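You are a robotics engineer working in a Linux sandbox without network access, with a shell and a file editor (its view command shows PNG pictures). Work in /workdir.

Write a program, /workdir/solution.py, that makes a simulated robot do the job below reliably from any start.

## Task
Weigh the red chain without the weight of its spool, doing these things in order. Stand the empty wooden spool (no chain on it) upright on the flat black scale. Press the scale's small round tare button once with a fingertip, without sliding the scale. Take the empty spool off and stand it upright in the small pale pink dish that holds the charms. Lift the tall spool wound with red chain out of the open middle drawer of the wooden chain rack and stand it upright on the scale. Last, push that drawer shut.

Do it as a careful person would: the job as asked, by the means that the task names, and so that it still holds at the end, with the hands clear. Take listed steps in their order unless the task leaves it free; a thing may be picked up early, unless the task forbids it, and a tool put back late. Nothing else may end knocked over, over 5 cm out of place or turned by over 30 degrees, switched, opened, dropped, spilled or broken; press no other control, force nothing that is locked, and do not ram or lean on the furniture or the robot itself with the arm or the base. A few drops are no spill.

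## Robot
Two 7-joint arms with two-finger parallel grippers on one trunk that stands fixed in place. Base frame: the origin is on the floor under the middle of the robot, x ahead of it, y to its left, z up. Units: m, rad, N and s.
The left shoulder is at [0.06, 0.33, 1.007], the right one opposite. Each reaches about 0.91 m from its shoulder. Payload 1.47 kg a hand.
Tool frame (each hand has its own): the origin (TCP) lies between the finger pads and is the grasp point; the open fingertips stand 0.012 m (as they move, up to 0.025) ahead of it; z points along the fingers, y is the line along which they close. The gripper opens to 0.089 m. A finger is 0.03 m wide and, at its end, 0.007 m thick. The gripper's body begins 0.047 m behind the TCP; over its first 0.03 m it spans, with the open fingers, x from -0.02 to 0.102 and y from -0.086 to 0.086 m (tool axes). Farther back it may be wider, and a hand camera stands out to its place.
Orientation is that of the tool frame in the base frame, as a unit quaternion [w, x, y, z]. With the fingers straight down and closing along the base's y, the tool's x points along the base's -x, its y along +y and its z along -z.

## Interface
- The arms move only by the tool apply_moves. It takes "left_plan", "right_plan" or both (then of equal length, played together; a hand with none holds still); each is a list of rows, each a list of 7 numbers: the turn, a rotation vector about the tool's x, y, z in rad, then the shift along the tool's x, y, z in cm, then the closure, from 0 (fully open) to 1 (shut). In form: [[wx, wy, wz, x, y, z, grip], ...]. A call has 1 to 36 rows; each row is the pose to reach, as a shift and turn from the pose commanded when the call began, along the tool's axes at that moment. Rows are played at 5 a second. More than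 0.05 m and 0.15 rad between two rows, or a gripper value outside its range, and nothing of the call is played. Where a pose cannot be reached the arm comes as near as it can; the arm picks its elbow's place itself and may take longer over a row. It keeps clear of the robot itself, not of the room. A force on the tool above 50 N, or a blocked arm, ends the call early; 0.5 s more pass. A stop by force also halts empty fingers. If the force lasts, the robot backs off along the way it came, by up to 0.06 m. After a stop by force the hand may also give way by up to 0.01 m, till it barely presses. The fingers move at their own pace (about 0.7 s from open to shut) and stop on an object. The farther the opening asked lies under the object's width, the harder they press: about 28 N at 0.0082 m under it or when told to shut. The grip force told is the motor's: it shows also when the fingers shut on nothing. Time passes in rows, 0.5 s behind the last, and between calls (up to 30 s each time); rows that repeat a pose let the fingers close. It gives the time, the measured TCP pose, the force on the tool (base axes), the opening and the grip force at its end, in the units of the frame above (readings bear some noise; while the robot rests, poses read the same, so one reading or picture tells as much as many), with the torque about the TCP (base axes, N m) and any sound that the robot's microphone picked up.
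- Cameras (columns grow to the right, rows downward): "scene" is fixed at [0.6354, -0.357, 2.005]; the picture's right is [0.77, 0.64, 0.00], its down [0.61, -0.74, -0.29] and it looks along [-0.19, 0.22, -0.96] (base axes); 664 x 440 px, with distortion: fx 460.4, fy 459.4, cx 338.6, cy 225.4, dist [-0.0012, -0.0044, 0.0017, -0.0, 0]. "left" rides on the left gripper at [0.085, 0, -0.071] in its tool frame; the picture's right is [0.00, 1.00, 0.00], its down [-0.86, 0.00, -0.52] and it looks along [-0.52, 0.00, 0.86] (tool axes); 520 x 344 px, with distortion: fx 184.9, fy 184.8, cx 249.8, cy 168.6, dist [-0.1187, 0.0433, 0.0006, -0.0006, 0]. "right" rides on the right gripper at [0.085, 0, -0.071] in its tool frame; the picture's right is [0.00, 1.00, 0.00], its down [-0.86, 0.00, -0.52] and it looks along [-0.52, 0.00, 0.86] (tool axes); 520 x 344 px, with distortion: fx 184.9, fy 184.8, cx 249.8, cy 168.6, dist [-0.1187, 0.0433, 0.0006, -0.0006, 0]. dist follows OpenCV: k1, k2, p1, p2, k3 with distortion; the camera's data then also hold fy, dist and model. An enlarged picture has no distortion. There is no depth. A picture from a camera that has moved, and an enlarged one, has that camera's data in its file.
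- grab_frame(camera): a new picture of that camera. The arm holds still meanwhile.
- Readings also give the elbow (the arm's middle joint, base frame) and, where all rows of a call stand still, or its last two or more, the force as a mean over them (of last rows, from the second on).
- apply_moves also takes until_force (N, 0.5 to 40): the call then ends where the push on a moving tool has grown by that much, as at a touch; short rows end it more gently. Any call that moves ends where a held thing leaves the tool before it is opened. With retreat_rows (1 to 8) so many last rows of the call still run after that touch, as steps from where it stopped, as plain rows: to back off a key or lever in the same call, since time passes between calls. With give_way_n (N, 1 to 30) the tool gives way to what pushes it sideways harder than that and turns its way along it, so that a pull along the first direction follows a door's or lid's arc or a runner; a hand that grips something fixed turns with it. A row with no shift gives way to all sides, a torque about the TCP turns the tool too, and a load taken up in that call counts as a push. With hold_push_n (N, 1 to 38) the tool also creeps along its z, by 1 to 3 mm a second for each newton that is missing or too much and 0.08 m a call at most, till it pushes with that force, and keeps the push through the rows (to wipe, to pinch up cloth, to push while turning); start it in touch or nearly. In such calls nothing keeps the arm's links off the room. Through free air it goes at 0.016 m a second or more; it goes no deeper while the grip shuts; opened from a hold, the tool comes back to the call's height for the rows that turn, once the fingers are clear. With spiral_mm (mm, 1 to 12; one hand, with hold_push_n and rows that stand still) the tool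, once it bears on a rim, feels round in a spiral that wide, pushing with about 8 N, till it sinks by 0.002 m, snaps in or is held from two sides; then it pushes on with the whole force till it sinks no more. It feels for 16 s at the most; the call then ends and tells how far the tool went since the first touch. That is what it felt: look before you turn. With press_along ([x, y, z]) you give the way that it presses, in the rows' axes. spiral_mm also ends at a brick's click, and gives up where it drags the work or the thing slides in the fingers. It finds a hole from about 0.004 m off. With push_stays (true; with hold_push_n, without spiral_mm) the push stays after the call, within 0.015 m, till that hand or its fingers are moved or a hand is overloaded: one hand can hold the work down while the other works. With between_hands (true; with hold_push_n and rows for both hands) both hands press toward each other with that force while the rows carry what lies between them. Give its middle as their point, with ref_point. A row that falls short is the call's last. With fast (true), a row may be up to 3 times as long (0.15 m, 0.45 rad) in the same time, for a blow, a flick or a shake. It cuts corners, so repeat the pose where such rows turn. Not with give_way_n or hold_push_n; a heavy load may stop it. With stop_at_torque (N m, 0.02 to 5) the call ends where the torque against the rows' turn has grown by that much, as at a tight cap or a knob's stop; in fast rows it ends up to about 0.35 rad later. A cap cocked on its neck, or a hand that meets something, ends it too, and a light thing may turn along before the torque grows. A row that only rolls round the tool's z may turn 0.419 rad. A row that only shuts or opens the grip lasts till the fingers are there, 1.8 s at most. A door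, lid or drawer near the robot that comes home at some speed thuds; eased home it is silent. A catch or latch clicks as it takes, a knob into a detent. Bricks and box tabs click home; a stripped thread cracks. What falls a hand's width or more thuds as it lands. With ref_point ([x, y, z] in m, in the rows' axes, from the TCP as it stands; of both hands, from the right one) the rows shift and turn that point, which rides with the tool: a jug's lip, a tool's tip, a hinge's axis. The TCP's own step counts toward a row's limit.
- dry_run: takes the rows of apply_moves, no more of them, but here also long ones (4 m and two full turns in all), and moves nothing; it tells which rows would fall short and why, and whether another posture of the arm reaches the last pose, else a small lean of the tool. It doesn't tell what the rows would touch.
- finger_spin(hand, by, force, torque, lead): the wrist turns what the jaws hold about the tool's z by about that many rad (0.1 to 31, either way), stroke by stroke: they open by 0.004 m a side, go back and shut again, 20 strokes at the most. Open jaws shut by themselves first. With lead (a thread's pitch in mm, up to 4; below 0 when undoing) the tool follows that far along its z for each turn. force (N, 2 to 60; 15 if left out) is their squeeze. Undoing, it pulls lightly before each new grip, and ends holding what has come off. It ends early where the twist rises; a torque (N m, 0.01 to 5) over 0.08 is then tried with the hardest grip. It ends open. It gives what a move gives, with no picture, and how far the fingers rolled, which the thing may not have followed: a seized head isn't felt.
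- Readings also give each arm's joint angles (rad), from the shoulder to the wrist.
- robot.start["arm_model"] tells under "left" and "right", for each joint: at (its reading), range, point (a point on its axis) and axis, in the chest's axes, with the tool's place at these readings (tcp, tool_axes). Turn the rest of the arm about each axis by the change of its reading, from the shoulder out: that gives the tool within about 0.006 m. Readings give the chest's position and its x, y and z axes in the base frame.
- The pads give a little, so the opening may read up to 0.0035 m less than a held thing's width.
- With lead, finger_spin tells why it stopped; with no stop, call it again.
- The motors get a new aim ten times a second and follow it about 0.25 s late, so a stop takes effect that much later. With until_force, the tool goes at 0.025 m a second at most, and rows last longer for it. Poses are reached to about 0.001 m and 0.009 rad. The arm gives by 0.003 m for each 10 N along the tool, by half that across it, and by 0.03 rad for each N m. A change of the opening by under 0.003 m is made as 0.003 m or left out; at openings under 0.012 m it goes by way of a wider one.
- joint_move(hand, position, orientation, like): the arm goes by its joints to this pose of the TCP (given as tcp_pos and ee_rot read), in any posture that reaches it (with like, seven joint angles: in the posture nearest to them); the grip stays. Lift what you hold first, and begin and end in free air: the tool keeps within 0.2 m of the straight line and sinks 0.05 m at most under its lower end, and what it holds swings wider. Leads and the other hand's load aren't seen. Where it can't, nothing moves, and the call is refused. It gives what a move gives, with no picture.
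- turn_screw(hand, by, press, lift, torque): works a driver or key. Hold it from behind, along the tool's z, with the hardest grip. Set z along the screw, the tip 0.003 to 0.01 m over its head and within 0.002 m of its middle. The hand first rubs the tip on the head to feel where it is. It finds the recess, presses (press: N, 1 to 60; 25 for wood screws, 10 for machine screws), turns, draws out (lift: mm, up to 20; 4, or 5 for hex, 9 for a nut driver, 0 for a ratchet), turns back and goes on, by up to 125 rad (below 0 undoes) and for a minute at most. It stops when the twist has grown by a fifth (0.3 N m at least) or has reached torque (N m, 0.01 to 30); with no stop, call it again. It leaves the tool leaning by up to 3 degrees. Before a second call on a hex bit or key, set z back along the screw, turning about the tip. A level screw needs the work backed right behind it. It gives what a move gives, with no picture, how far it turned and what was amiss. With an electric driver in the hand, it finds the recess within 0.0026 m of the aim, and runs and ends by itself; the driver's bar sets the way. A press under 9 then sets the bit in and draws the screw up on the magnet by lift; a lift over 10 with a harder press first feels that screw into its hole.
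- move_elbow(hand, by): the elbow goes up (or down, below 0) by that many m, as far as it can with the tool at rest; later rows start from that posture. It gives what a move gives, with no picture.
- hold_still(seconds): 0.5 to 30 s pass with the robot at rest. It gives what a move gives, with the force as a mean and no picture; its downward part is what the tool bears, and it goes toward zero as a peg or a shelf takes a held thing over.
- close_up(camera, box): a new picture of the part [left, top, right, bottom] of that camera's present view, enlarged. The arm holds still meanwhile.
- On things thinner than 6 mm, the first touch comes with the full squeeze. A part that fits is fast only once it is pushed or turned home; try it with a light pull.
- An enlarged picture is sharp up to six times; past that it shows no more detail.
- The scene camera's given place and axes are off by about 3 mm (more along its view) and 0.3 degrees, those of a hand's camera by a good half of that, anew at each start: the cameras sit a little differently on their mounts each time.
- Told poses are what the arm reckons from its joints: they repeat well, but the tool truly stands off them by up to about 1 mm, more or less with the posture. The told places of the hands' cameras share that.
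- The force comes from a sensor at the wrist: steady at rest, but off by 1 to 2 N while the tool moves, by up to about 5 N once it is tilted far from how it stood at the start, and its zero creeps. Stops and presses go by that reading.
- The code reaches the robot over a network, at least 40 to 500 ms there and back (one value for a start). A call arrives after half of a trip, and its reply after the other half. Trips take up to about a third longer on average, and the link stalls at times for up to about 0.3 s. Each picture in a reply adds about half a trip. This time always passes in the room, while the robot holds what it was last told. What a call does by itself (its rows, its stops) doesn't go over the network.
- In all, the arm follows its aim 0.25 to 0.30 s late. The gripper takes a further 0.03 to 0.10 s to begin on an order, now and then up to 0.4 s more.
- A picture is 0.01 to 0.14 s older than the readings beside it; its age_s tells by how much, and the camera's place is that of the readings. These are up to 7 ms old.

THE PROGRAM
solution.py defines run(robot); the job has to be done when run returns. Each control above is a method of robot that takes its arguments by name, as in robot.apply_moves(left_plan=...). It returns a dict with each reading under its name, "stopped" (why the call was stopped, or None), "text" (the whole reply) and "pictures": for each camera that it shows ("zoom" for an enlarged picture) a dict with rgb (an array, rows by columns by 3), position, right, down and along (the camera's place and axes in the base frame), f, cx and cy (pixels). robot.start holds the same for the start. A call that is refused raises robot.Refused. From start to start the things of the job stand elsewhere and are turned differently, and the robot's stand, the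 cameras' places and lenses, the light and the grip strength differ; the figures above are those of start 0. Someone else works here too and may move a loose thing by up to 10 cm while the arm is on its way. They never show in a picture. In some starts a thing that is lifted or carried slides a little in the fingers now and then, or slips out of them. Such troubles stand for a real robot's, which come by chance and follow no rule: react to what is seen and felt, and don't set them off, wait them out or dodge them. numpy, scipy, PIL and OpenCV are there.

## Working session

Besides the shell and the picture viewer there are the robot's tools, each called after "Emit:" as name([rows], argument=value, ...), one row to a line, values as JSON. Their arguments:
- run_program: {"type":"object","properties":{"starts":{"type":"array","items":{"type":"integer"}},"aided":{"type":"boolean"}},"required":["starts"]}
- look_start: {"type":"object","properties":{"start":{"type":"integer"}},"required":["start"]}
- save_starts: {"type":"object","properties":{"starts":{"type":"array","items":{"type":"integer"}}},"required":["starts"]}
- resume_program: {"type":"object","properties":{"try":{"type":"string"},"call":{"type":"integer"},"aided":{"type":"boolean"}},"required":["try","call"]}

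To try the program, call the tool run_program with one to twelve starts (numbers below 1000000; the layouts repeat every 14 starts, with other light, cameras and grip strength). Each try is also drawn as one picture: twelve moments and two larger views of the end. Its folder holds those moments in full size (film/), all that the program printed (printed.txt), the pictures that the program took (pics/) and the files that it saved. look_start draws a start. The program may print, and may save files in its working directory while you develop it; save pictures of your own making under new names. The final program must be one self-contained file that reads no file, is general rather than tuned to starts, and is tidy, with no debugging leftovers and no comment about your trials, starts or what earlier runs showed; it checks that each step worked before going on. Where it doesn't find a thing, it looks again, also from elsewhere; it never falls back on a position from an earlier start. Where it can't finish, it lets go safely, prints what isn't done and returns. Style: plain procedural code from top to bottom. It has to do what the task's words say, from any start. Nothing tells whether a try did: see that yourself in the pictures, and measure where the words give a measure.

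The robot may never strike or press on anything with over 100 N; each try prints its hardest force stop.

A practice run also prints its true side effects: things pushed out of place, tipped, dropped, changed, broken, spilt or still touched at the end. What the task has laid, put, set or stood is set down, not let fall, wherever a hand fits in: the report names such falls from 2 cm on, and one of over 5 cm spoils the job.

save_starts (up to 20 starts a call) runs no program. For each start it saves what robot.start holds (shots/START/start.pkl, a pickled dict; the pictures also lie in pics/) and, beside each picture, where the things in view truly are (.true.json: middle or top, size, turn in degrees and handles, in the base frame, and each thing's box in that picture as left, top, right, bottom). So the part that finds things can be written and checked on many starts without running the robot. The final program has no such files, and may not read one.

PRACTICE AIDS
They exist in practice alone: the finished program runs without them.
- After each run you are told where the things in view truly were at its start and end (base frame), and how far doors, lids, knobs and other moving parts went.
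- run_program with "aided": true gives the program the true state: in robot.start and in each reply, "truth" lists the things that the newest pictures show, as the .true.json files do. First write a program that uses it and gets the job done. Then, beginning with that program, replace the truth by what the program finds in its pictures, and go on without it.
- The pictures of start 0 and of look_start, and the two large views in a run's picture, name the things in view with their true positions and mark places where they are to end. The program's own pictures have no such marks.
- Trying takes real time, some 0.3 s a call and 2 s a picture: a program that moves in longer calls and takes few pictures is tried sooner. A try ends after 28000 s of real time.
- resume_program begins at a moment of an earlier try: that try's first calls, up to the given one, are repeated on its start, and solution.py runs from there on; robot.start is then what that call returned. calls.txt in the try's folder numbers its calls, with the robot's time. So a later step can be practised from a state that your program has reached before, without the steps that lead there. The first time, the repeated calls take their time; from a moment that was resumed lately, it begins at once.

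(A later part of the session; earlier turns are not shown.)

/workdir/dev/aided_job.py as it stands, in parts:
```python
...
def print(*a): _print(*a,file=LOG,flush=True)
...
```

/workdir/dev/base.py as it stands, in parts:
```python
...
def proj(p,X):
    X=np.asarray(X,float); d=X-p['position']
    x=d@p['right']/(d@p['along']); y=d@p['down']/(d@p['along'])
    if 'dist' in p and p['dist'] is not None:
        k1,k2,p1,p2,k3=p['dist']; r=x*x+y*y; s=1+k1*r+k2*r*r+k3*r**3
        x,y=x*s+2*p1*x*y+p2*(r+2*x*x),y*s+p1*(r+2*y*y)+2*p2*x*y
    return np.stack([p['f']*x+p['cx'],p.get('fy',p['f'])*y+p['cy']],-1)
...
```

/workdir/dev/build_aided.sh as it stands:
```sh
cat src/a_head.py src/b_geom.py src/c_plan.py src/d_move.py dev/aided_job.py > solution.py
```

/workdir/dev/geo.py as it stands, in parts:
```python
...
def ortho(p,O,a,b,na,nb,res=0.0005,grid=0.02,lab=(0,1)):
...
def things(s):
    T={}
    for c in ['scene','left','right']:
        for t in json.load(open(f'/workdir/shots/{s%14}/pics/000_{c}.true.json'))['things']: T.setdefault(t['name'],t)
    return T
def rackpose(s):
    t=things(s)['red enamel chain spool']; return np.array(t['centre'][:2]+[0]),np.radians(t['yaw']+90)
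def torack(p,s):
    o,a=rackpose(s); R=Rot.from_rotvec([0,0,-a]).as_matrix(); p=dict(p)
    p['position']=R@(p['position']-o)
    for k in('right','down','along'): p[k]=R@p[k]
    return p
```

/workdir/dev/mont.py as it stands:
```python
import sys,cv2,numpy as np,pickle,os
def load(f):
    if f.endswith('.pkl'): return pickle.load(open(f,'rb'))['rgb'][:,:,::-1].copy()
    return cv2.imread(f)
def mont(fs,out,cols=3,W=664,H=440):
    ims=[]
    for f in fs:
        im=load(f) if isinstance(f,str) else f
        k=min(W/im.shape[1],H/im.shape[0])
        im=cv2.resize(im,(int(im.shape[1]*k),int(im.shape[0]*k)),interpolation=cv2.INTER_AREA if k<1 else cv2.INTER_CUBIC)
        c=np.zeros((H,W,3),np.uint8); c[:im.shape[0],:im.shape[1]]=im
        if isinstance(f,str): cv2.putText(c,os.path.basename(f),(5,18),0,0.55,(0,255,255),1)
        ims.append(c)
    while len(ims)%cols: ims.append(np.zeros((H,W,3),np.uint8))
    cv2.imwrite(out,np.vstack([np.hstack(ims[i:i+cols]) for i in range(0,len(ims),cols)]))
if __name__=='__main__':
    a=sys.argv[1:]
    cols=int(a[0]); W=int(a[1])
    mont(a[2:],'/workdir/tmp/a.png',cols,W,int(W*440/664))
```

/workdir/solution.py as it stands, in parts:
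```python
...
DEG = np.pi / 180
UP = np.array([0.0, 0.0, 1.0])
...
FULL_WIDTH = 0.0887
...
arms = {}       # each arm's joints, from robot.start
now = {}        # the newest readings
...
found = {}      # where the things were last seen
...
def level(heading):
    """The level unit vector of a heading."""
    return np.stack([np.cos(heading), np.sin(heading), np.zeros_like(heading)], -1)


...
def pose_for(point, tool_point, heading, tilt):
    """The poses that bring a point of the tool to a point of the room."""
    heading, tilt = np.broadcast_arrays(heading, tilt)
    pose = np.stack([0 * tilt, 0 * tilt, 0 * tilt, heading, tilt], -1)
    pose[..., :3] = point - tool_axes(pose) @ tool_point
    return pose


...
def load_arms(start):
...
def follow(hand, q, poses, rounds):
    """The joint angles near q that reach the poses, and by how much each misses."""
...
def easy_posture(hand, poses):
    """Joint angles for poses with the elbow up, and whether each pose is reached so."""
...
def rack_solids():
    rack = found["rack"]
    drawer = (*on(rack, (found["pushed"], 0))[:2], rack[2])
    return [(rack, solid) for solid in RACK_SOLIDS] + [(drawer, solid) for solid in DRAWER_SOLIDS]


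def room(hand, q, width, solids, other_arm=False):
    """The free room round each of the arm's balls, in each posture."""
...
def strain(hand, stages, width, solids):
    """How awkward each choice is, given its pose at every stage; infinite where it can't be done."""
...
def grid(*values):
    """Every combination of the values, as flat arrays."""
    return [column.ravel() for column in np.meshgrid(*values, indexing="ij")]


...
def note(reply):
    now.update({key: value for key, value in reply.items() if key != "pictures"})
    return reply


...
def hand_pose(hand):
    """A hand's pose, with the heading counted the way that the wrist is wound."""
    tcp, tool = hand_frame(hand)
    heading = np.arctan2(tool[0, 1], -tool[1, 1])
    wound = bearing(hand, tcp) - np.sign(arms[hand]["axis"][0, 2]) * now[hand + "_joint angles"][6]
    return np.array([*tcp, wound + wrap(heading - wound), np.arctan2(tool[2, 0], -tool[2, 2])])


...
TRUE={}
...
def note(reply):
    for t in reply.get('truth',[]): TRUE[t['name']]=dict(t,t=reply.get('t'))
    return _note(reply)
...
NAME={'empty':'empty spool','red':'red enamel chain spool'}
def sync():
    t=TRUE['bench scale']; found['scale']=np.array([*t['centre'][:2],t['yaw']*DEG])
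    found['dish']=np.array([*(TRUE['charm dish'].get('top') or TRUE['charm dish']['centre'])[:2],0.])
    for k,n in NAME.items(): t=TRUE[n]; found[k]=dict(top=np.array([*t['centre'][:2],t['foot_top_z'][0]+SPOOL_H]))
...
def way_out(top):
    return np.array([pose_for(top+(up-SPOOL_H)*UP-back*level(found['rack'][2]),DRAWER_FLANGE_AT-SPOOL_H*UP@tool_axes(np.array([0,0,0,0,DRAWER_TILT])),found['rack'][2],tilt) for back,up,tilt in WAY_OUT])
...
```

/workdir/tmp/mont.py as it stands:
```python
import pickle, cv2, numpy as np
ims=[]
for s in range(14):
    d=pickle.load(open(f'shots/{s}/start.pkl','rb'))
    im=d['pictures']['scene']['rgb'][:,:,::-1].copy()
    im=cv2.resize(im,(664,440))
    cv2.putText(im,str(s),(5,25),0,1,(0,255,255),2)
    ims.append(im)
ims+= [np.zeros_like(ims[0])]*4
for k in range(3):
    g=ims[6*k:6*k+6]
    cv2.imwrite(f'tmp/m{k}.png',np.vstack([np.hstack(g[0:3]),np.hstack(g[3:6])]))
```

```bash
cd /workdir && ls runs/009_start17 runs/010_start25 | tr '\n' ' '; head -c 1200 runs/009_start17/log.txt; A=runs/009_start17; B=runs/010_start25; python dev/mont.py 4 400 $A/x_02* $A/x_03* $A/x_05* $A/x_07* $B/x_02* $B/x_03* $B/x_05* $B/x_07* $A/x_09* $B/x_09* $B/x_01* runs/008_start17/x_02*
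```

```text
runs/009_start17: calls.txt film film.png log.txt pics printed.txt solution.py x_01_here.pkl x_02_fallen.pkl x_03_fallen_z.pkl x_04_fallen.pkl x_05_fallen_z.pkl x_06_fallen.pkl x_07_fallen_z.pkl x_08_scene.pkl x_09_scene_z.pkl  runs/010_start25: calls.txt film film.png log.txt pics printed.txt solution.py x_01_here.pkl x_02_fallen.pkl x_03_fallen_z.pkl x_04_fallen.pkl x_05_fallen_z.pkl x_06_fallen.pkl x_07_fallen_z.pkl x_08_scene.pkl x_09_scene_z.pkl ['stopped', 'text', 't', 'left_tcp_pos', 'left_ee_rot', 'left_wrist_force', 'left_moment', 'left_width', 'left_grasp_force', 'left_joint angles', 'left_elbow', 'right_tcp_pos', 'right_ee_rot', 'right_wrist_force', 'right_moment', 'right_width', 'right_grasp_force', 'right_joint angles', 'right_elbow', 'chest position', 'chest axes', 'taken', 'truth', 'pictures', 'arm_model']
{'name': 'empty spool', 'centre': [0.434, -0.196, 0.962], 'size': [0.027, 0.027, 0.043], 'yaw': -8.0, 'tilt': 180, 'foot_top_z': [0.94, 0.983], 't': None}
  38.4 right 7 to [ 0.406 -0.206  1.032  0.344  0.524] err [-0.3 -0.1  0. ] q [ 0.2 -0.8  0.2  2.7  0.2  0.7 -0.1] F [0.2, 0.2, 0.0] w 0.0888 0.1  
  43.0 right 13 to [ 0.374 -0.161  1.002 -0.528  0.873] err [-0.  -0.8  0.4] q [-0.2 -1.1  1.   2.7  0.1  0.8  1.1] F [0.2, -0.2, 0.4] w 0.0888 0.1  
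  48.2 right 18 to [ 0.41  -0.262  1.002  1.217  0.873] err [-0.2  0.7  0. ] q [ 0.9 -1.  -1.   2.7 -0.   0.8 -1.2] F [0.2, 0.2, -0.1] w 0.0888 0.1  
  53.6 right 19 to [ 0.281 -0.485  1.247 -0.611  0.175] err [ 0.4 -0.5  0.3] q [-0.2 -0.7 -0.2  1.8 -0.2  1.8  0.2] F [-0.1, 0.1, -0.4] w 0.0888 0.2  
```

View /workdir/tmp/a.png

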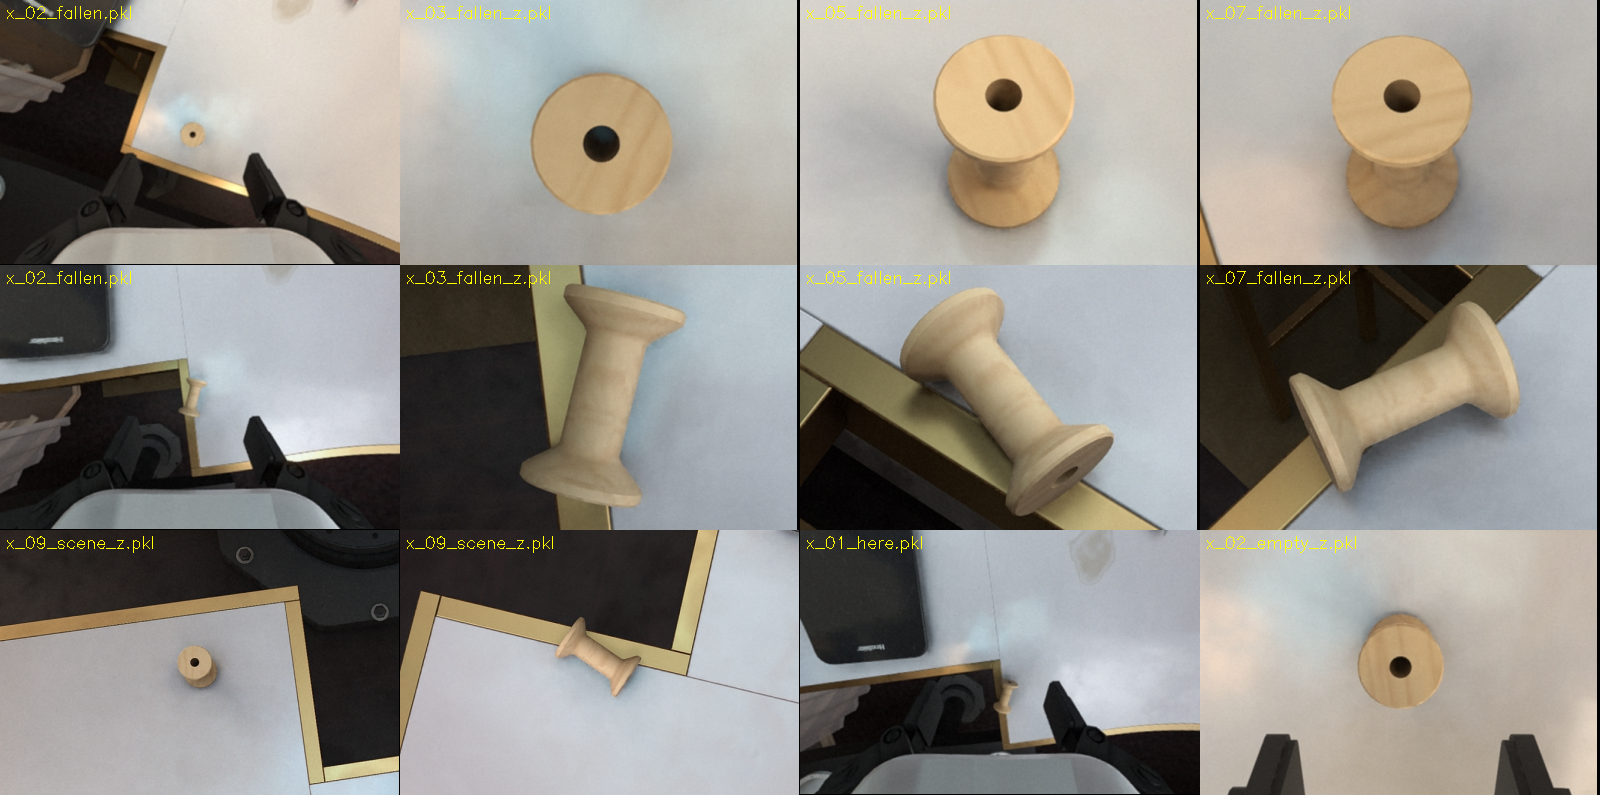

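```bash
cd /workdir && cat dev/base.py; cat > tmp/grain.py <<'E'
exec(open('/workdir/dev/geo.py').read())
import glob
def face(f,c=None):
    p=pickle.load(open(f,'rb'))
    t=[t for t in p['state']['truth'] if t['name']=='empty spool'][0]
    c=np.array([*t['centre'][:2],t['foot_top_z'][1]])
    for it in range(2):
        n=160;res=0.0002
        i,j=np.meshgrid(np.arange(n)-n/2,np.arange(n)-n/2)
        a=np.radians(t['yaw']); ex=np.array([np.cos(a),np.sin(a),0]); ey=np.array([np.sin(a),-np.cos(a),0])
        X=c+i[...,None]*res*ex+j[...,None]*res*ey
        uv=proj(p,X).astype(np.float32); im=cv2.remap(p['rgb'],uv[...,0],uv[...,1],cv2.INTER_LINEAR).astype(np.float32)
        g=im.sum(2); m=(g<0.55*np.median(g[np.hypot(i,j)<60]))&(np.hypot(i,j)<40)
        c=X[m].mean(0)
    g=np.log(im[...,1]+im[...,2]+5); r=np.hypot(i,j)*res; m=((r>0.0045)&(r<0.012)).astype(np.float32)
    d=cv2.GaussianBlur(g*m,(0,0),1.2)/(cv2.GaussianBlur(m,(0,0),1.2)+1e-6)-cv2.GaussianBlur(g*m,(0,0),16)/(cv2.GaussianBlur(m,(0,0),16)+1e-6)
    return im[...,::-1].astype(np.uint8),d*m,m
fs=sorted(glob.glob('/workdir/runs/008*/x_02_empty_z.pkl'))[:7]+['/workdir/runs/009_start17/x_0%d_fallen_z.pkl'%k for k in(3,5,7)]
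F=[face(f) for f in fs]
cv2.imwrite('/workdir/tmp/a.png',np.vstack([np.hstack([f[0] for f in F]),np.hstack([cv2.cvtColor(np.clip(128+f[1]*2000,0,255).astype(np.uint8),cv2.COLOR_GRAY2BGR) for f in F])]))
def best(a,b):
    out=[]
    for bb in(b,b[:,::-1].copy()):
        s=[]
        for ang in np.arange(0,360,1.5):
            w=cv2.warpAffine(bb,cv2.getRotationMatrix2D((79.75,79.75),ang,1),(160,160)); s.append((a*w).sum()/np.sqrt((a*a).sum()*(w*w).sum()))
        out.append(round(max(s),2))
    return out
for k in range(1,len(F)): print(fs[k][-40:],best(F[0][1],F[k][1]))
E
python tmp/grain.py
```

```text
import numpy as np, cv2, pickle, json, time
from scipy.spatial.transform import Rotation as Rot
np.set_printoptions(precision=4,suppress=True,linewidth=200)
S={}
def upd(r):
    for k,v in r.items():
        if k!='pictures': S[k]=v
    return r
def pose(h):
    w,x,y,z=S[h+'_ee_rot']
    return np.array(S[h+'_tcp_pos']),Rot.from_quat([x,y,z,w]).as_matrix()
def tool(az,tilt,roll=0):
    az,tilt,roll=np.radians([az,tilt,roll])
    d=np.array([np.cos(az),np.sin(az),0]);u=np.array([0,0,1.])
    z=d*np.sin(tilt)-u*np.cos(tilt); x=d*np.cos(tilt)+u*np.sin(tilt)
    return np.column_stack([x,np.cross(z,x),z])@Rot.from_rotvec([0,0,roll]).as_matrix()
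G={'left':0,'right':0}
def go(robot,h,p,R=None,grip=None,step=0.04,**kw):
    p0,R0=pose(h)
    if R is None: R=R0
    if grip is not None: G[h]=grip
    dp=R0.T@(np.array(p)-p0); w=Rot.from_matrix(R0.T@R).as_rotvec()
    n=int(max(np.linalg.norm(dp)/step,np.linalg.norm(w)/0.13))+1
    rows=[[*(w*k/n),*(100*dp*k/n),G[h]] for k in range(1,n+1)]
    if len(rows)<36: rows.append(rows[-1])
    r=upd(robot.apply_moves(**{h+'_plan':[[float(v) for v in x] for x in rows]},**kw))
    p1,R1=pose(h)
    print('go',h,np.array(p),'err',p1-p,round(np.linalg.norm(Rot.from_matrix(R.T@R1).as_rotvec()),3),r['stopped'],'q',S[h+'_joint angles'],'F',S[h+'_wrist_force'],'w',S[h+'_width'],list(r.get('pictures',{})))
    return r
def jm(robot,h,p,R,like=None):
    x,y,z,w=Rot.from_matrix(R).as_quat()
    kw={} if like is None else {'like':[float(v) for v in like]}
    r=upd(robot.joint_move(hand=h,position=[float(v) for v in p],orientation=[float(w),float(x),float(y),float(z)],**kw))
    print('jm',h,np.array(p),r['text'])
    return r
PICS={}
def snap(robot,name,cam,box=None):
    if box is None:
        r=upd(robot.grab_frame(camera=cam)); p=r['pictures'][cam]
    else:
        r=upd(robot.close_up(camera=cam,box=[int(v) for v in box])); p=r['pictures']['zoom']
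    p=dict(p); p['state']={k:v for k,v in S.items() if k not in('text','arm_model')}
    PICS[name]=p
    pickle.dump(p,open(f'x_{name}.pkl','wb'))
    print('snap',name,p['rgb'].shape,p['f'],p['cx'],p['cy'],list(r['pictures']),[k for k in p])
    return p
def proj(p,X):
    X=np.asarray(X,float); d=X-p['position']
    x=d@p['right']/(d@p['along']); y=d@p['down']/(d@p['along'])
    if 'dist' in p and p['dist'] is not None:
        k1,k2,p1,p2,k3=p['dist']; r=x*x+y*y; s=1+k1*r+k2*r*r+k3*r**3
        x,y=x*s+2*p1*x*y+p2*(r+2*x*x),y*s+p1*(r+2*y*y)+2*p2*x*y
    return np.stack([p['f']*x+p['cx'],p.get('fy',p['f'])*y+p['cy']],-1)
def zoom(robot,name,cam,ref,X,half):
    u,v=proj(ref,X)
    H,W=ref['rgb'].shape[:2]; u=np.clip(u,half*1.5,W-half*1.5); v=np.clip(v,half,H-half)
    return snap(robot,name,cam,[u-half*1.5,v-half,u+half*1.5,v+half])
def truth(r,name):
    for t in r['truth']:
        if t['name']==name: return t
orkdir/runs/008_start18/x_02_empty_z.pkl [np.float32(0.91), np.float32(0.67)]
orkdir/runs/008_start19/x_02_empty_z.pkl [np.float32(0.88), np.float32(0.61)]
orkdir/runs/008_start20/x_02_empty_z.pkl [np.float32(0.91), np.float32(0.63)]
orkdir/runs/008_start21/x_02_empty_z.pkl [np.float32(0.9), np.float32(0.65)]
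orkdir/runs/008_start23/x_02_empty_z.pkl [np.float32(0.91), np.float32(0.63)]
orkdir/runs/008_start24/x_02_empty_z.pkl [np.float32(0.88), np.float32(0.64)]
rkdir/runs/009_start17/x_03_fallen_z.pkl [np.float32(0.33), np.float32(0.22)]
rkdir/runs/009_start17/x_05_fallen_z.pkl [np.float32(0.3), np.float32(0.23)]
rkdir/runs/009_start17/x_07_fallen_z.pkl [np.float32(0.32), np.float32(0.22)]
```

View /workdir/tmp/a.png

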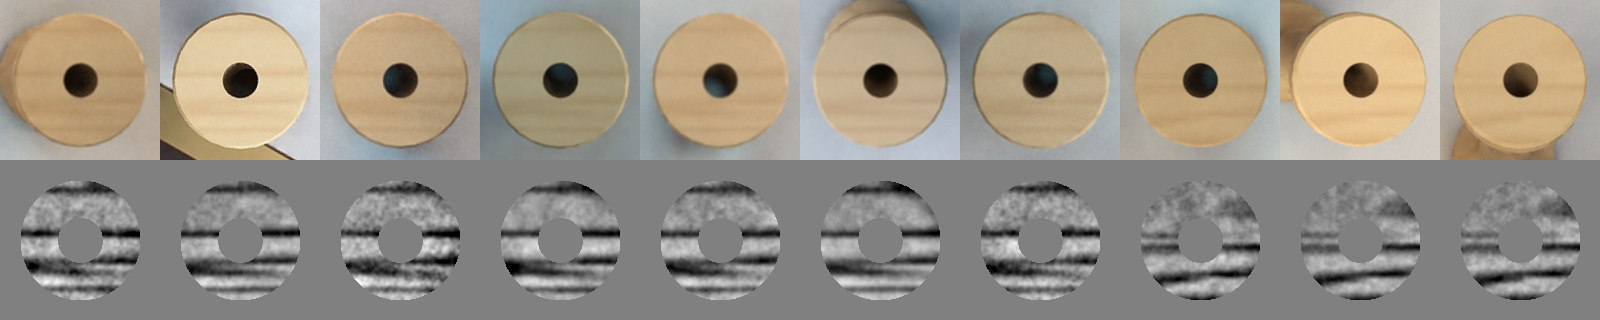

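```bash
cd /workdir && cat > tmp/moved.py <<'E'
exec(open('/workdir/dev/geo.py').read())
import glob,sys
for d in sorted(glob.glob('/workdir/runs/00[678]*')):
    s=int(d.split('start')[1]); first={}; seen=set()
    for k,t in things(s).items():
        if 'centre' in t: first[k]=np.array(t['centre'])
    for f in sorted(glob.glob(d+'/x_*.pkl')):
        for t in pickle.load(open(f,'rb'))['state']['truth']:
            if 'centre' not in t: continue
            c=np.array(t['centre']); n=t['name']; first.setdefault(n,c)
            if np.linalg.norm(c-first[n])>0.004 and n not in seen and not('chain' in n and 'spool' not in n) and not (f.split('/')[-1][2:4]>='40' or n in('empty spool','red enamel chain spool') and f.split('/')[-1][2:4]>='05'):
                print(d[-12:],f.split('/')[-1],n,first[n],c); seen.add(n)
E
python tmp/moved.py; for s in 18 23 24; do echo == $s; grep -v "TRUTH" runs/008_start$s/log.txt | sed -e 's/err \[[^]]*\]//' | cut -c1-130 | tail -5; done
```

```text
== 18
  29.9 left 19 to [0.578 0.308 1.06  0.692 0.524]  q [ 1.1 -0.2 -0.8  2.  -0.7  1.   1.2] F [-0.8, 0.1, 0.5] w 0.0264 22.9  
  32.6 left 8 to [0.601 0.327 1.008 0.692 0.524]  q [ 1.1 -0.  -0.9  2.1 -0.6  0.8  1.2] F [-0.6, 0.2, 0.8] w 0.0264 22.9  
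  35.8 left 15 to [0.601 0.327 0.994 0.692 0.524]  q [ 1.1 -0.  -0.9  2.1 -0.6  0.8  1.2] F [-0.5, 0.1, 1.1] w 0.0264 23.2 stopped
  40.2 left 9 to [0.578 0.308 1.06  0.692 0.524]  q [ 1.1 -0.2 -0.8  2.  -0.7  1.   1.2] F [-0.5, 0.0, 0.5] w 0.0484 0.1  
TARE right 0.5828462096141724 [0.48674764 0.34703227 0.98727478 1.71285276 0.87266463]
== 23
  74.0 left 19 to [ 0.785 -0.069  1.048 -0.142  0.873]  q [ 0.5  0.8  0.1  1.  -0.6  0.6  0.8] F [-0.1, 1.7, -0.1] w 0.0268 27.6  
  77.0 left 8 to [ 0.815 -0.073  0.996 -0.142  0.873]  q [ 0.5  1.   0.   0.8 -0.6  0.6  0.8] F [0.3, 1.4, -0.7] w 0.0268 27.9  
  80.2 left 15 to [ 0.815 -0.073  0.982 -0.142  0.873]  q [ 0.5  1.   0.   0.8 -0.6  0.6  0.8] F [0.1, 1.4, 0.8] w 0.0268 27.7 sto
  84.4 left 9 to [ 0.785 -0.069  1.048 -0.142  0.873]  q [ 0.5  0.8  0.   1.  -0.6  0.6  0.8] F [0.4, 1.4, 0.3] w 0.0484 0.1  
CARRY red scale left 0.59 [0.387 0.46  1.131 0.785 0.349] 0.1
== 24
  71.3 left 16 to [ 0.688 -0.017  1.048 -0.505  0.524]  q [ 0.8  0.5 -0.4  1.4  0.3  0.8 -0.2] F [-0.1, 0.5, 0.1] w 0.0264 25.2  
  73.8 left 8 to [ 0.714 -0.031  0.996 -0.505  0.524]  q [ 0.8  0.6 -0.4  1.3  0.3  0.7 -0.2] F [-0.1, 0.4, 0.0] w 0.0264 24.9  
  77.0 left 16 to [ 0.714 -0.031  0.982 -0.505  0.524]  q [ 0.8  0.6 -0.3  1.3  0.3  0.7 -0.2] F [0.1, 0.4, 1.3] w 0.0264 24.9 sto
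  80.9 left 9 to [ 0.688 -0.017  1.048 -0.505  0.524]  q [ 0.8  0.5 -0.4  1.4  0.3  0.8 -0.1] F [-0.1, 0.1, 0.1] w 0.0484 0.1  
CARRY red scale left 0.19 [0.422 0.496 1.131 0.785 0.349] 0.1
```

```bash
cd /workdir && sh dev/build_aided.sh && cat > tmp/dbg2.py <<'E'
import pickle,glob,sys,os
os.chdir('/workdir/tmp')
exec(open('/workdir/solution.py').read()); print=_print
np.set_printoptions(precision=2,suppress=True,linewidth=220)
for s in (18,23,24):
    st=pickle.load(open(f'/workdir/shots/{s%14}/start.pkl','rb')); load_arms(st)
    import json
    for t in json.load(open(f'/workdir/shots/{s%14}/pics/000_scene.true.json'))['things']: TRUE[t['name']]=t
    p=pickle.load(open(sorted(glob.glob(f'/workdir/runs/008_start{s}/x_*'))[-1],'rb')); note(p['state']); sync()
    t=TRUE[NAME['red']]; a=(t['yaw']+90)*DEG
    found['rack']=np.array([*(np.array(t['centre'])-0.151*level(a+np.pi/2))[:2],a]); found['pushed']=0.
    hand='left'
    if s==18:
        shoulder = arms[hand]["point"][0]; side=1
        outward, tilt = grid(side * np.array([-10, 5, 20, 35]) * DEG, np.array([10, 25]) * DEG)
        poses = pose_for(shoulder + 0.27 * level(outward) + 0.24 * UP, np.zeros(3), outward, tilt)
        cost = strain(hand, [poses], FULL_WIDTH, rack_solids()) - side * outward; goal=poses[np.argmin(cost)]; print(cost)
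    else: goal=way_out(found['red']['top'])[-1]
    start=hand_pose(hand); print(s,start,goal,easy_posture(hand,goal[None]))
    q=np.array([now[hand+'_joint angles']])
    mid=(start+goal)/2; mid[2]=1.3
    for pose in np.vstack([np.linspace(start,mid,12),np.linspace(mid,goal,12)]):
        q,miss=follow(hand,q,pose[None],3); r=room(hand,q,0.04,rack_solids(),True)[0]
        if int(pose[2]*1000)%2: print(pose,q[0],miss.round(4),r.min().round(3),r.argmin())
E
python tmp/dbg2.py
```

```text
[ 0.17  0.17 -0.09 -0.09 -0.35 -0.35 -0.61 -0.61]
18 [0.58 0.31 1.06 0.69 0.52] [0.28 0.49 1.25 0.61 0.17] (array([[-0.61, -0.64, -0.  ,  1.82,  0.  ,  1.79, -0.  ]]), array([ True]))
[0.54 0.33 1.13 0.68 0.47] [ 1.06 -0.38 -0.74  1.97 -0.69  1.25  1.16] [0.] 0.039 9
[0.52 0.34 1.15 0.67 0.46] [ 1.05 -0.43 -0.71  1.93 -0.68  1.33  1.13] [0.] 0.026 9
[0.51 0.35 1.17 0.67 0.44] [ 1.04 -0.46 -0.68  1.89 -0.67  1.41  1.09] [0.] 0.027 9
[0.5  0.36 1.19 0.67 0.43] [ 1.03 -0.49 -0.65  1.84 -0.66  1.48  1.06] [0.] 0.03 7
[0.42 0.4  1.3  0.65 0.33] [ 1.   -0.54 -0.57  1.5  -0.61  1.88  0.87] [0.] 0.083 27
[0.39 0.42 1.29 0.64 0.3 ] [ 0.97 -0.63 -0.53  1.57 -0.62  1.92  0.87] [0.] 0.061 27
[0.36 0.44 1.28 0.63 0.27] [ 0.94 -0.71 -0.51  1.63 -0.62  1.96  0.86] [0.] 0.04 27
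[0.35 0.44 1.27 0.63 0.25] [ 0.93 -0.75 -0.5   1.65 -0.62  1.98  0.85] [0.] 0.031 27
[0.32 0.46 1.26 0.62 0.22] [ 0.9  -0.83 -0.48  1.7  -0.62  2.03  0.83] [0.] 0.015 27
[0.29 0.48 1.25 0.61 0.19] [ 0.87 -0.9  -0.47  1.73 -0.62  2.08  0.81] [0.] 0.001 27
[0.28 0.49 1.25 0.61 0.17] [ 0.85 -0.94 -0.46  1.75 -0.62  2.1   0.79] [0.] -0.006 27
23 [ 0.79 -0.07  1.05 -0.14  0.87] [0.3  0.38 1.25 0.79 0.73] (array([[-0.14, -1.06,  0.2 ,  2.21, -0.33,  1.43,  0.74]]), array([ True]))
[ 0.76 -0.05  1.07 -0.1   0.87] [ 0.54  0.67  0.02  1.15 -0.65  0.6   0.85] [0.] 0.13 29
[ 0.72 -0.01  1.12 -0.02  0.85] [ 0.56  0.44 -0.01  1.37 -0.67  0.67  0.93] [0.] 0.15 30
[0.7  0.01 1.14 0.03 0.85] [ 0.57  0.33 -0.01  1.45 -0.67  0.72  0.95] [0.] 0.161 22
[0.65 0.05 1.19 0.11 0.84] [ 0.58  0.15 -0.02  1.55 -0.66  0.84  0.97] [0.] 0.161 22
[0.61 0.09 1.23 0.19 0.82] [ 0.59 -0.   -0.02  1.6  -0.65  1.    0.98] [0.] 0.161 22
[0.57 0.13 1.28 0.28 0.81] [ 0.6  -0.13 -0.01  1.6  -0.65  1.17  0.97] [0.] 0.143 27
[0.52 0.17 1.3  0.36 0.8 ] [ 0.59 -0.26  0.    1.66 -0.66  1.28  1.  ] [0.] 0.106 27
[0.5  0.19 1.29 0.41 0.79] [ 0.59 -0.34  0.01  1.73 -0.67  1.32  1.03] [0.] 0.085 27
[0.48 0.21 1.29 0.45 0.78] [ 0.58 -0.41  0.01  1.8  -0.67  1.35  1.06] [0.] 0.065 27
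[0.46 0.23 1.28 0.49 0.78] [ 0.57 -0.49  0.02  1.86 -0.67  1.39  1.08] [0.] 0.045 27
[0.35 0.33 1.26 0.7  0.75] [ 0.52 -0.85  0.03  2.1  -0.68  1.59  1.12] [0.] -0.032 27
[0.32 0.36 1.26 0.74 0.74] [ 0.5  -0.92  0.03  2.14 -0.68  1.64  1.12] [0.] -0.044 27
[0.3  0.38 1.25 0.79 0.73] [ 0.49 -0.99  0.02  2.17 -0.68  1.68  1.11] [0.] -0.054 27
24 [ 0.69 -0.02  1.05 -0.51  0.52] [0.34 0.41 1.25 0.79 0.73] (array([[-0.25, -0.97,  0.16,  2.21, -0.31,  1.3 ,  0.65]]), array([ True]))
[ 0.69 -0.02  1.05 -0.51  0.52] [ 0.78  0.49 -0.37  1.38  0.25  0.78 -0.14] [0.] 0.18 22
[ 0.66  0.02  1.09 -0.39  0.54] [ 0.88  0.3  -0.46  1.55  0.12  0.79  0.02] [0.] 0.18 22
[ 0.62  0.06  1.14 -0.27  0.56] [ 0.97  0.11 -0.53  1.65 -0.06  0.85  0.22] [0.] 0.18 22
[ 0.59  0.1   1.19 -0.15  0.58] [ 1.02 -0.05 -0.53  1.69 -0.25  0.96  0.41] [0.] 0.165 27
[ 0.56  0.14  1.23 -0.04  0.6 ] [ 1.02 -0.19 -0.49  1.69 -0.39  1.1   0.56] [0.] 0.126 27
[0.53 0.18 1.28 0.08 0.62] [ 0.99 -0.29 -0.42  1.64 -0.49  1.27  0.67] [0.] 0.099 27
[0.5  0.22 1.3  0.2  0.64] [ 0.96 -0.39 -0.35  1.67 -0.58  1.38  0.77] [0.] 0.07 27
[0.48 0.24 1.29 0.26 0.65] [ 0.93 -0.46 -0.32  1.73 -0.63  1.41  0.83] [0.] 0.052 27
[0.46 0.26 1.29 0.32 0.66] [ 0.9  -0.52 -0.29  1.79 -0.66  1.44  0.89] [0.] 0.035 27
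[0.45 0.28 1.28 0.37 0.67] [ 0.87 -0.58 -0.26  1.85 -0.69  1.47  0.94] [0.] 0.019 27
[0.37 0.37 1.26 0.67 0.71] [ 0.72 -0.86 -0.16  2.07 -0.8   1.62  1.1 ] [0.] -0.041 27
[0.35 0.39 1.26 0.73 0.72] [ 0.69 -0.91 -0.15  2.11 -0.82  1.66  1.12] [0.] -0.049 27
[0.34 0.41 1.25 0.79 0.73] [ 0.66 -0.96 -0.14  2.14 -0.84  1.68  1.13] [0.] -0.057 27
```

```bash
cd /workdir && python dev/mont.py 3 530 shots/9/pics/000_scene.png shots/9/pics/000_left.png shots/2/pics/000_scene.png shots/1/pics/000_left.png shots/11/pics/000_left.png shots/11/pics/000_scene.png; python - <<'E'
exec(open('/workdir/dev/geo.py').read())
seen={}
for s in range(14):
    o,a=rackpose(s); R=Rot.from_rotvec([0,0,-a]).as_matrix()
    st=pickle.load(open(f'/workdir/shots/{s}/start.pkl','rb'))
    T=things(s); f=lambda X:(R@(np.array(X)-o)+[0,0.151,0])[:2].round(2)
    print(s,'Lsh',f([0.06,0.33,0]),'Rsh',f([0.06,-0.33,0]),'scale',f(T['bench scale']['centre']),'dish',f(T['charm dish'].get('top') or T['charm dish']['centre']),'spool',f(T['empty spool']['centre']))
    for k,t in T.items():
        if 'chain' in k and 'spare' not in k or 'charm' in k or 'scale' in k or k=='empty spool' or 'centre' not in t: continue
        seen[k]=(f(t['centre']),t.get('size'),t.get('foot_top_z'))
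import glob
for fn in glob.glob('/workdir/runs/00[78]*/x_*.pkl'):
    s=int(fn.split('start')[1].split('/')[0]); o,a=rackpose(s); R=Rot.from_rotvec([0,0,-a]).as_matrix(); f=lambda X:(R@(np.array(X)-o)+[0,0.151,0])[:2].round(2)
    if '_z' in fn: continue
    for t in pickle.load(open(fn,'rb'))['state']['truth']:
        k=t['name']
        if 'chain' in k and 'spare' not in k or 'charm' in k or 'scale' in k or k=='empty spool' or 'centre' not in t: continue
        seen[k]=(f(t['centre']),t.get('size'),t.get('foot_top_z'))
for k,v in seen.items(): print(k,v)
E
```

```text
0 Lsh [-0.54  0.33] Rsh [-0.54 -0.33] scale [ 0.11 -0.16] dish [ 0.1  -0.33] spool [-0.12 -0.41]
1 Lsh [-0.59  0.43] Rsh [-0.59 -0.23] scale [ 0.12 -0.28] dish [-0.04 -0.55] spool [-0.16 -0.54]
2 Lsh [-0.64  0.38] Rsh [-0.64 -0.28] scale [ 0.02 -0.13] dish [ 0.04 -0.38] spool [-0.11 -0.37]
3 Lsh [-0.54  0.13] Rsh [-0.54 -0.53] scale [ 0.02 -0.16] dish [ 0.26 -0.36] spool [-0.1  -0.54]
4 Lsh [-0.37  0.24] Rsh [-0.84 -0.23] scale [ 0.01 -0.13] dish [-0.16 -0.36] spool [-0.2  -0.51]
5 Lsh [-0.54  0.23] Rsh [-0.54 -0.43] scale [ 0.16 -0.17] dish [ 0.21 -0.39] spool [-0.1  -0.43]
6 Lsh [-0.59  0.08] Rsh [-0.59 -0.58] scale [ 0.12 -0.14] dish [ 0.19 -0.38] spool [-0.16 -0.52]
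7 Lsh [-0.54  0.13] Rsh [-0.54 -0.53] scale [ 0.17 -0.12] dish [ 0.07 -0.37] spool [-0.12 -0.4 ]
8 Lsh [-0.42  0.24] Rsh [-0.89 -0.23] scale [ 0.   -0.12] dish [ 0.15 -0.32] spool [-0.12 -0.45]
9 Lsh [-0.32  0.29] Rsh [-0.79 -0.18] scale [ 0.1  -0.18] dish [-0.07 -0.53] spool [-0.16 -0.39]
10 Lsh [-0.37  0.29] Rsh [-0.84 -0.18] scale [ 0.06 -0.12] dish [-0.16 -0.43] spool [-0.05 -0.43]
11 Lsh [-0.49  0.38] Rsh [-0.49 -0.28] scale [ 0.08 -0.14] dish [ 0.19 -0.38] spool [-0.11 -0.42]
12 Lsh [-0.54  0.13] Rsh [-0.54 -0.53] scale [ 0.2  -0.27] dish [-0.15 -0.41] spool [-0.13 -0.52]
13 Lsh [-0.59  0.38] Rsh [-0.59 -0.28] scale [ 0.09 -0.14] dish [ 0.04 -0.36] spool [-0.18 -0.39]
spare gold rope chain spool (array([ 0.2 , -0.48]), [0.027, 0.027, 0.043], [0.94, 0.983])
welding stylus (array([ 0.14, -0.55]), [0.017, 0.134, 0.017], [0.94, 0.957])
gift box lid (array([ 0.4, -0.4]), [0.107, 0.107, 0.014], [0.961, 0.975])
gift box (array([ 0.4, -0.4]), [0.1, 0.1, 0.034], [0.94, 0.974])
copper earth plate (array([ 0.14, -0.69]), [0.095, 0.103, 0.012], [0.94, 0.952])
gold bangle (array([ 0.11, -0.82]), [0.066, 0.066, 0.006], [0.94, 0.946])
gold jump ring (array([ 0.08, -0.76]), [0.01, 0.01, 0.001], [0.94, 0.941])
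small bag of jump rings (array([0.01, 0.25]), [0.042, 0.001, 0.063], [1.08, 1.143])
stylus lead (array([ 0.34, -0.54]), None, None)
earth lead (array([ 0.26, -0.69]), None, None)
velvet covered wooden wrist rest (array([ 0.5, -0.4]), [0.11, 0.06, 0.028], [0.94, 0.968])
posy of silk roses (array([0.02, 0.55]), [0.146, 0.141, 0.145], [1.048, 1.194])
white glass pot (array([0.  , 0.55]), [0.082, 0.08, 0.087], [1.029, 1.116])
```

View /workdir/tmp/a.png

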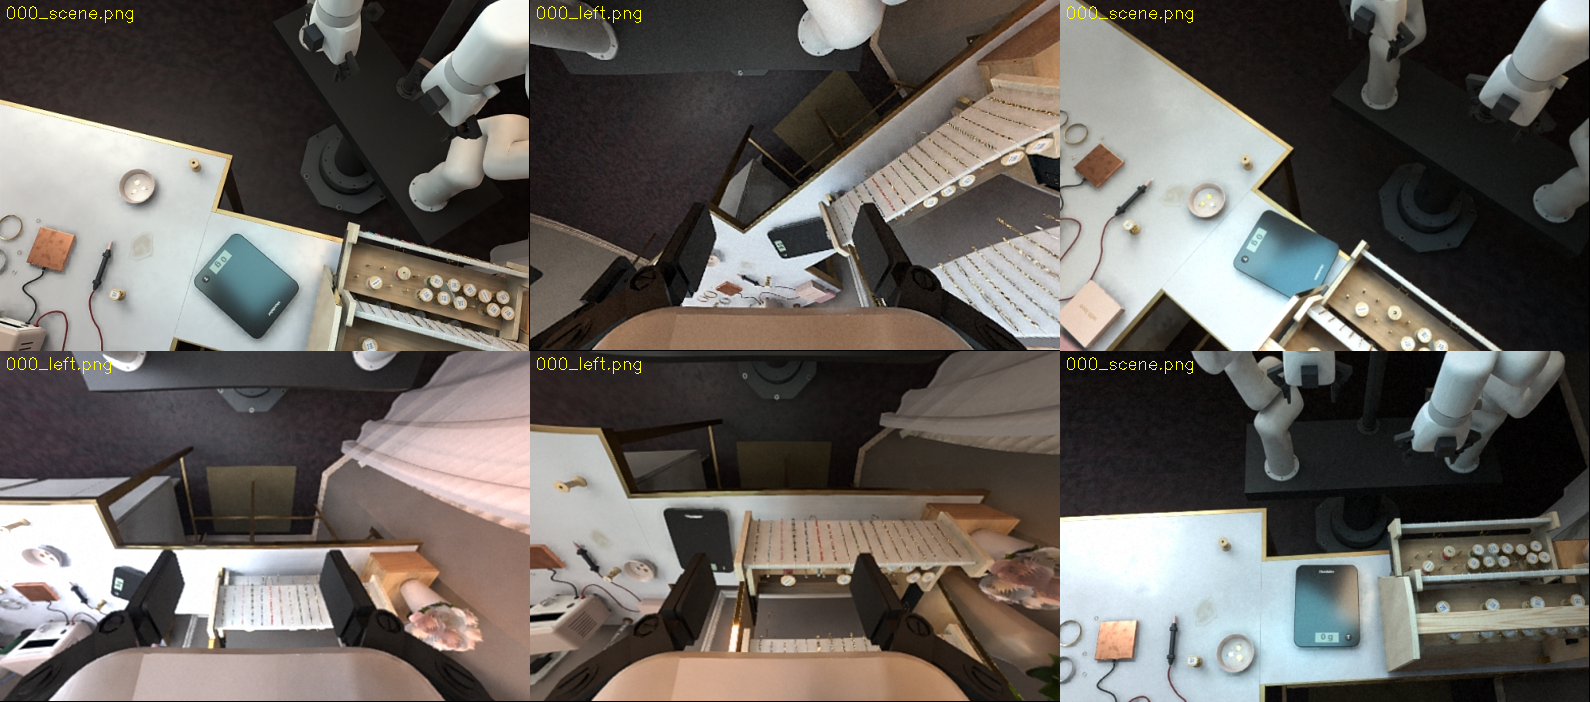

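```bash
cd /workdir && cat > tmp/wall.py <<'E'
exec(open('/workdir/dev/geo.py').read())
ims=[]
for s,f in ((1,None),(11,None),(2,None),(8,'runs/007_start8/x_27_front.pkl'),(8,'runs/007_start8/x_41_post.pkl'),(2,'runs/007_start2/x_27_front.pkl')):
    p=pickle.load(open(f,'rb')) if f else pickle.load(open(f'shots/{s}/start.pkl','rb'))['pictures']['left']
    p=torack(p,s); p['position']=p['position']+[0,0.151,0]
    im=ortho(p,(-0.9,0.2,0.0),(1,0,0),(0,1,0),1.3,1.2,0.003,0.1)
    c=((p['position'][:2]-(-0.9,0.2))/0.003).astype(int); cv2.circle(im,tuple(c),4,(0,0,255),-1); print(p['position'])
    ims.append(np.clip(im*1.4,0,255).astype(np.uint8))
cv2.imwrite('tmp/a.png',np.vstack([np.hstack(ims[:3]),np.hstack(ims[3:])]))
E
python tmp/wall.py
```

```text
[-0.4118  0.1089  1.3634]
[-0.241   0.0887  1.363 ]
[-0.4644  0.0991  1.3634]
[-0.1027  0.1529  1.361 ]
[-0.1635  0.029   1.2527]
[-0.1012  0.1518  1.3626]
```

View /workdir/tmp/a.png

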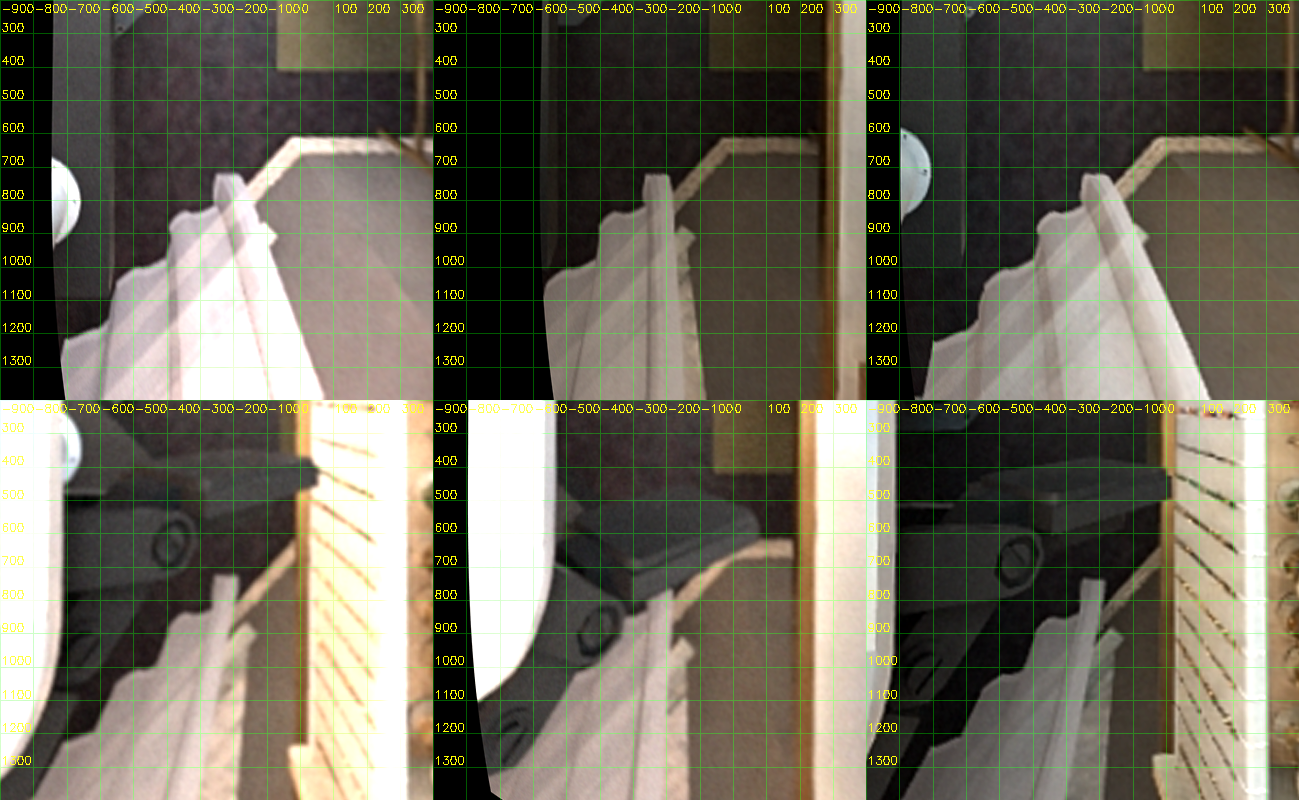

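```bash
cd /workdir && python dev/mont.py 4 480 $(for s in 0 1 2 3 4 5 6 7 8 9 10 11 12 13; do echo shots/$s/pics/000_scene.png; done) runs/007_start1/x_*end.pkl runs/008_start21/x_*end.pkl
```

```text
(no output)
```

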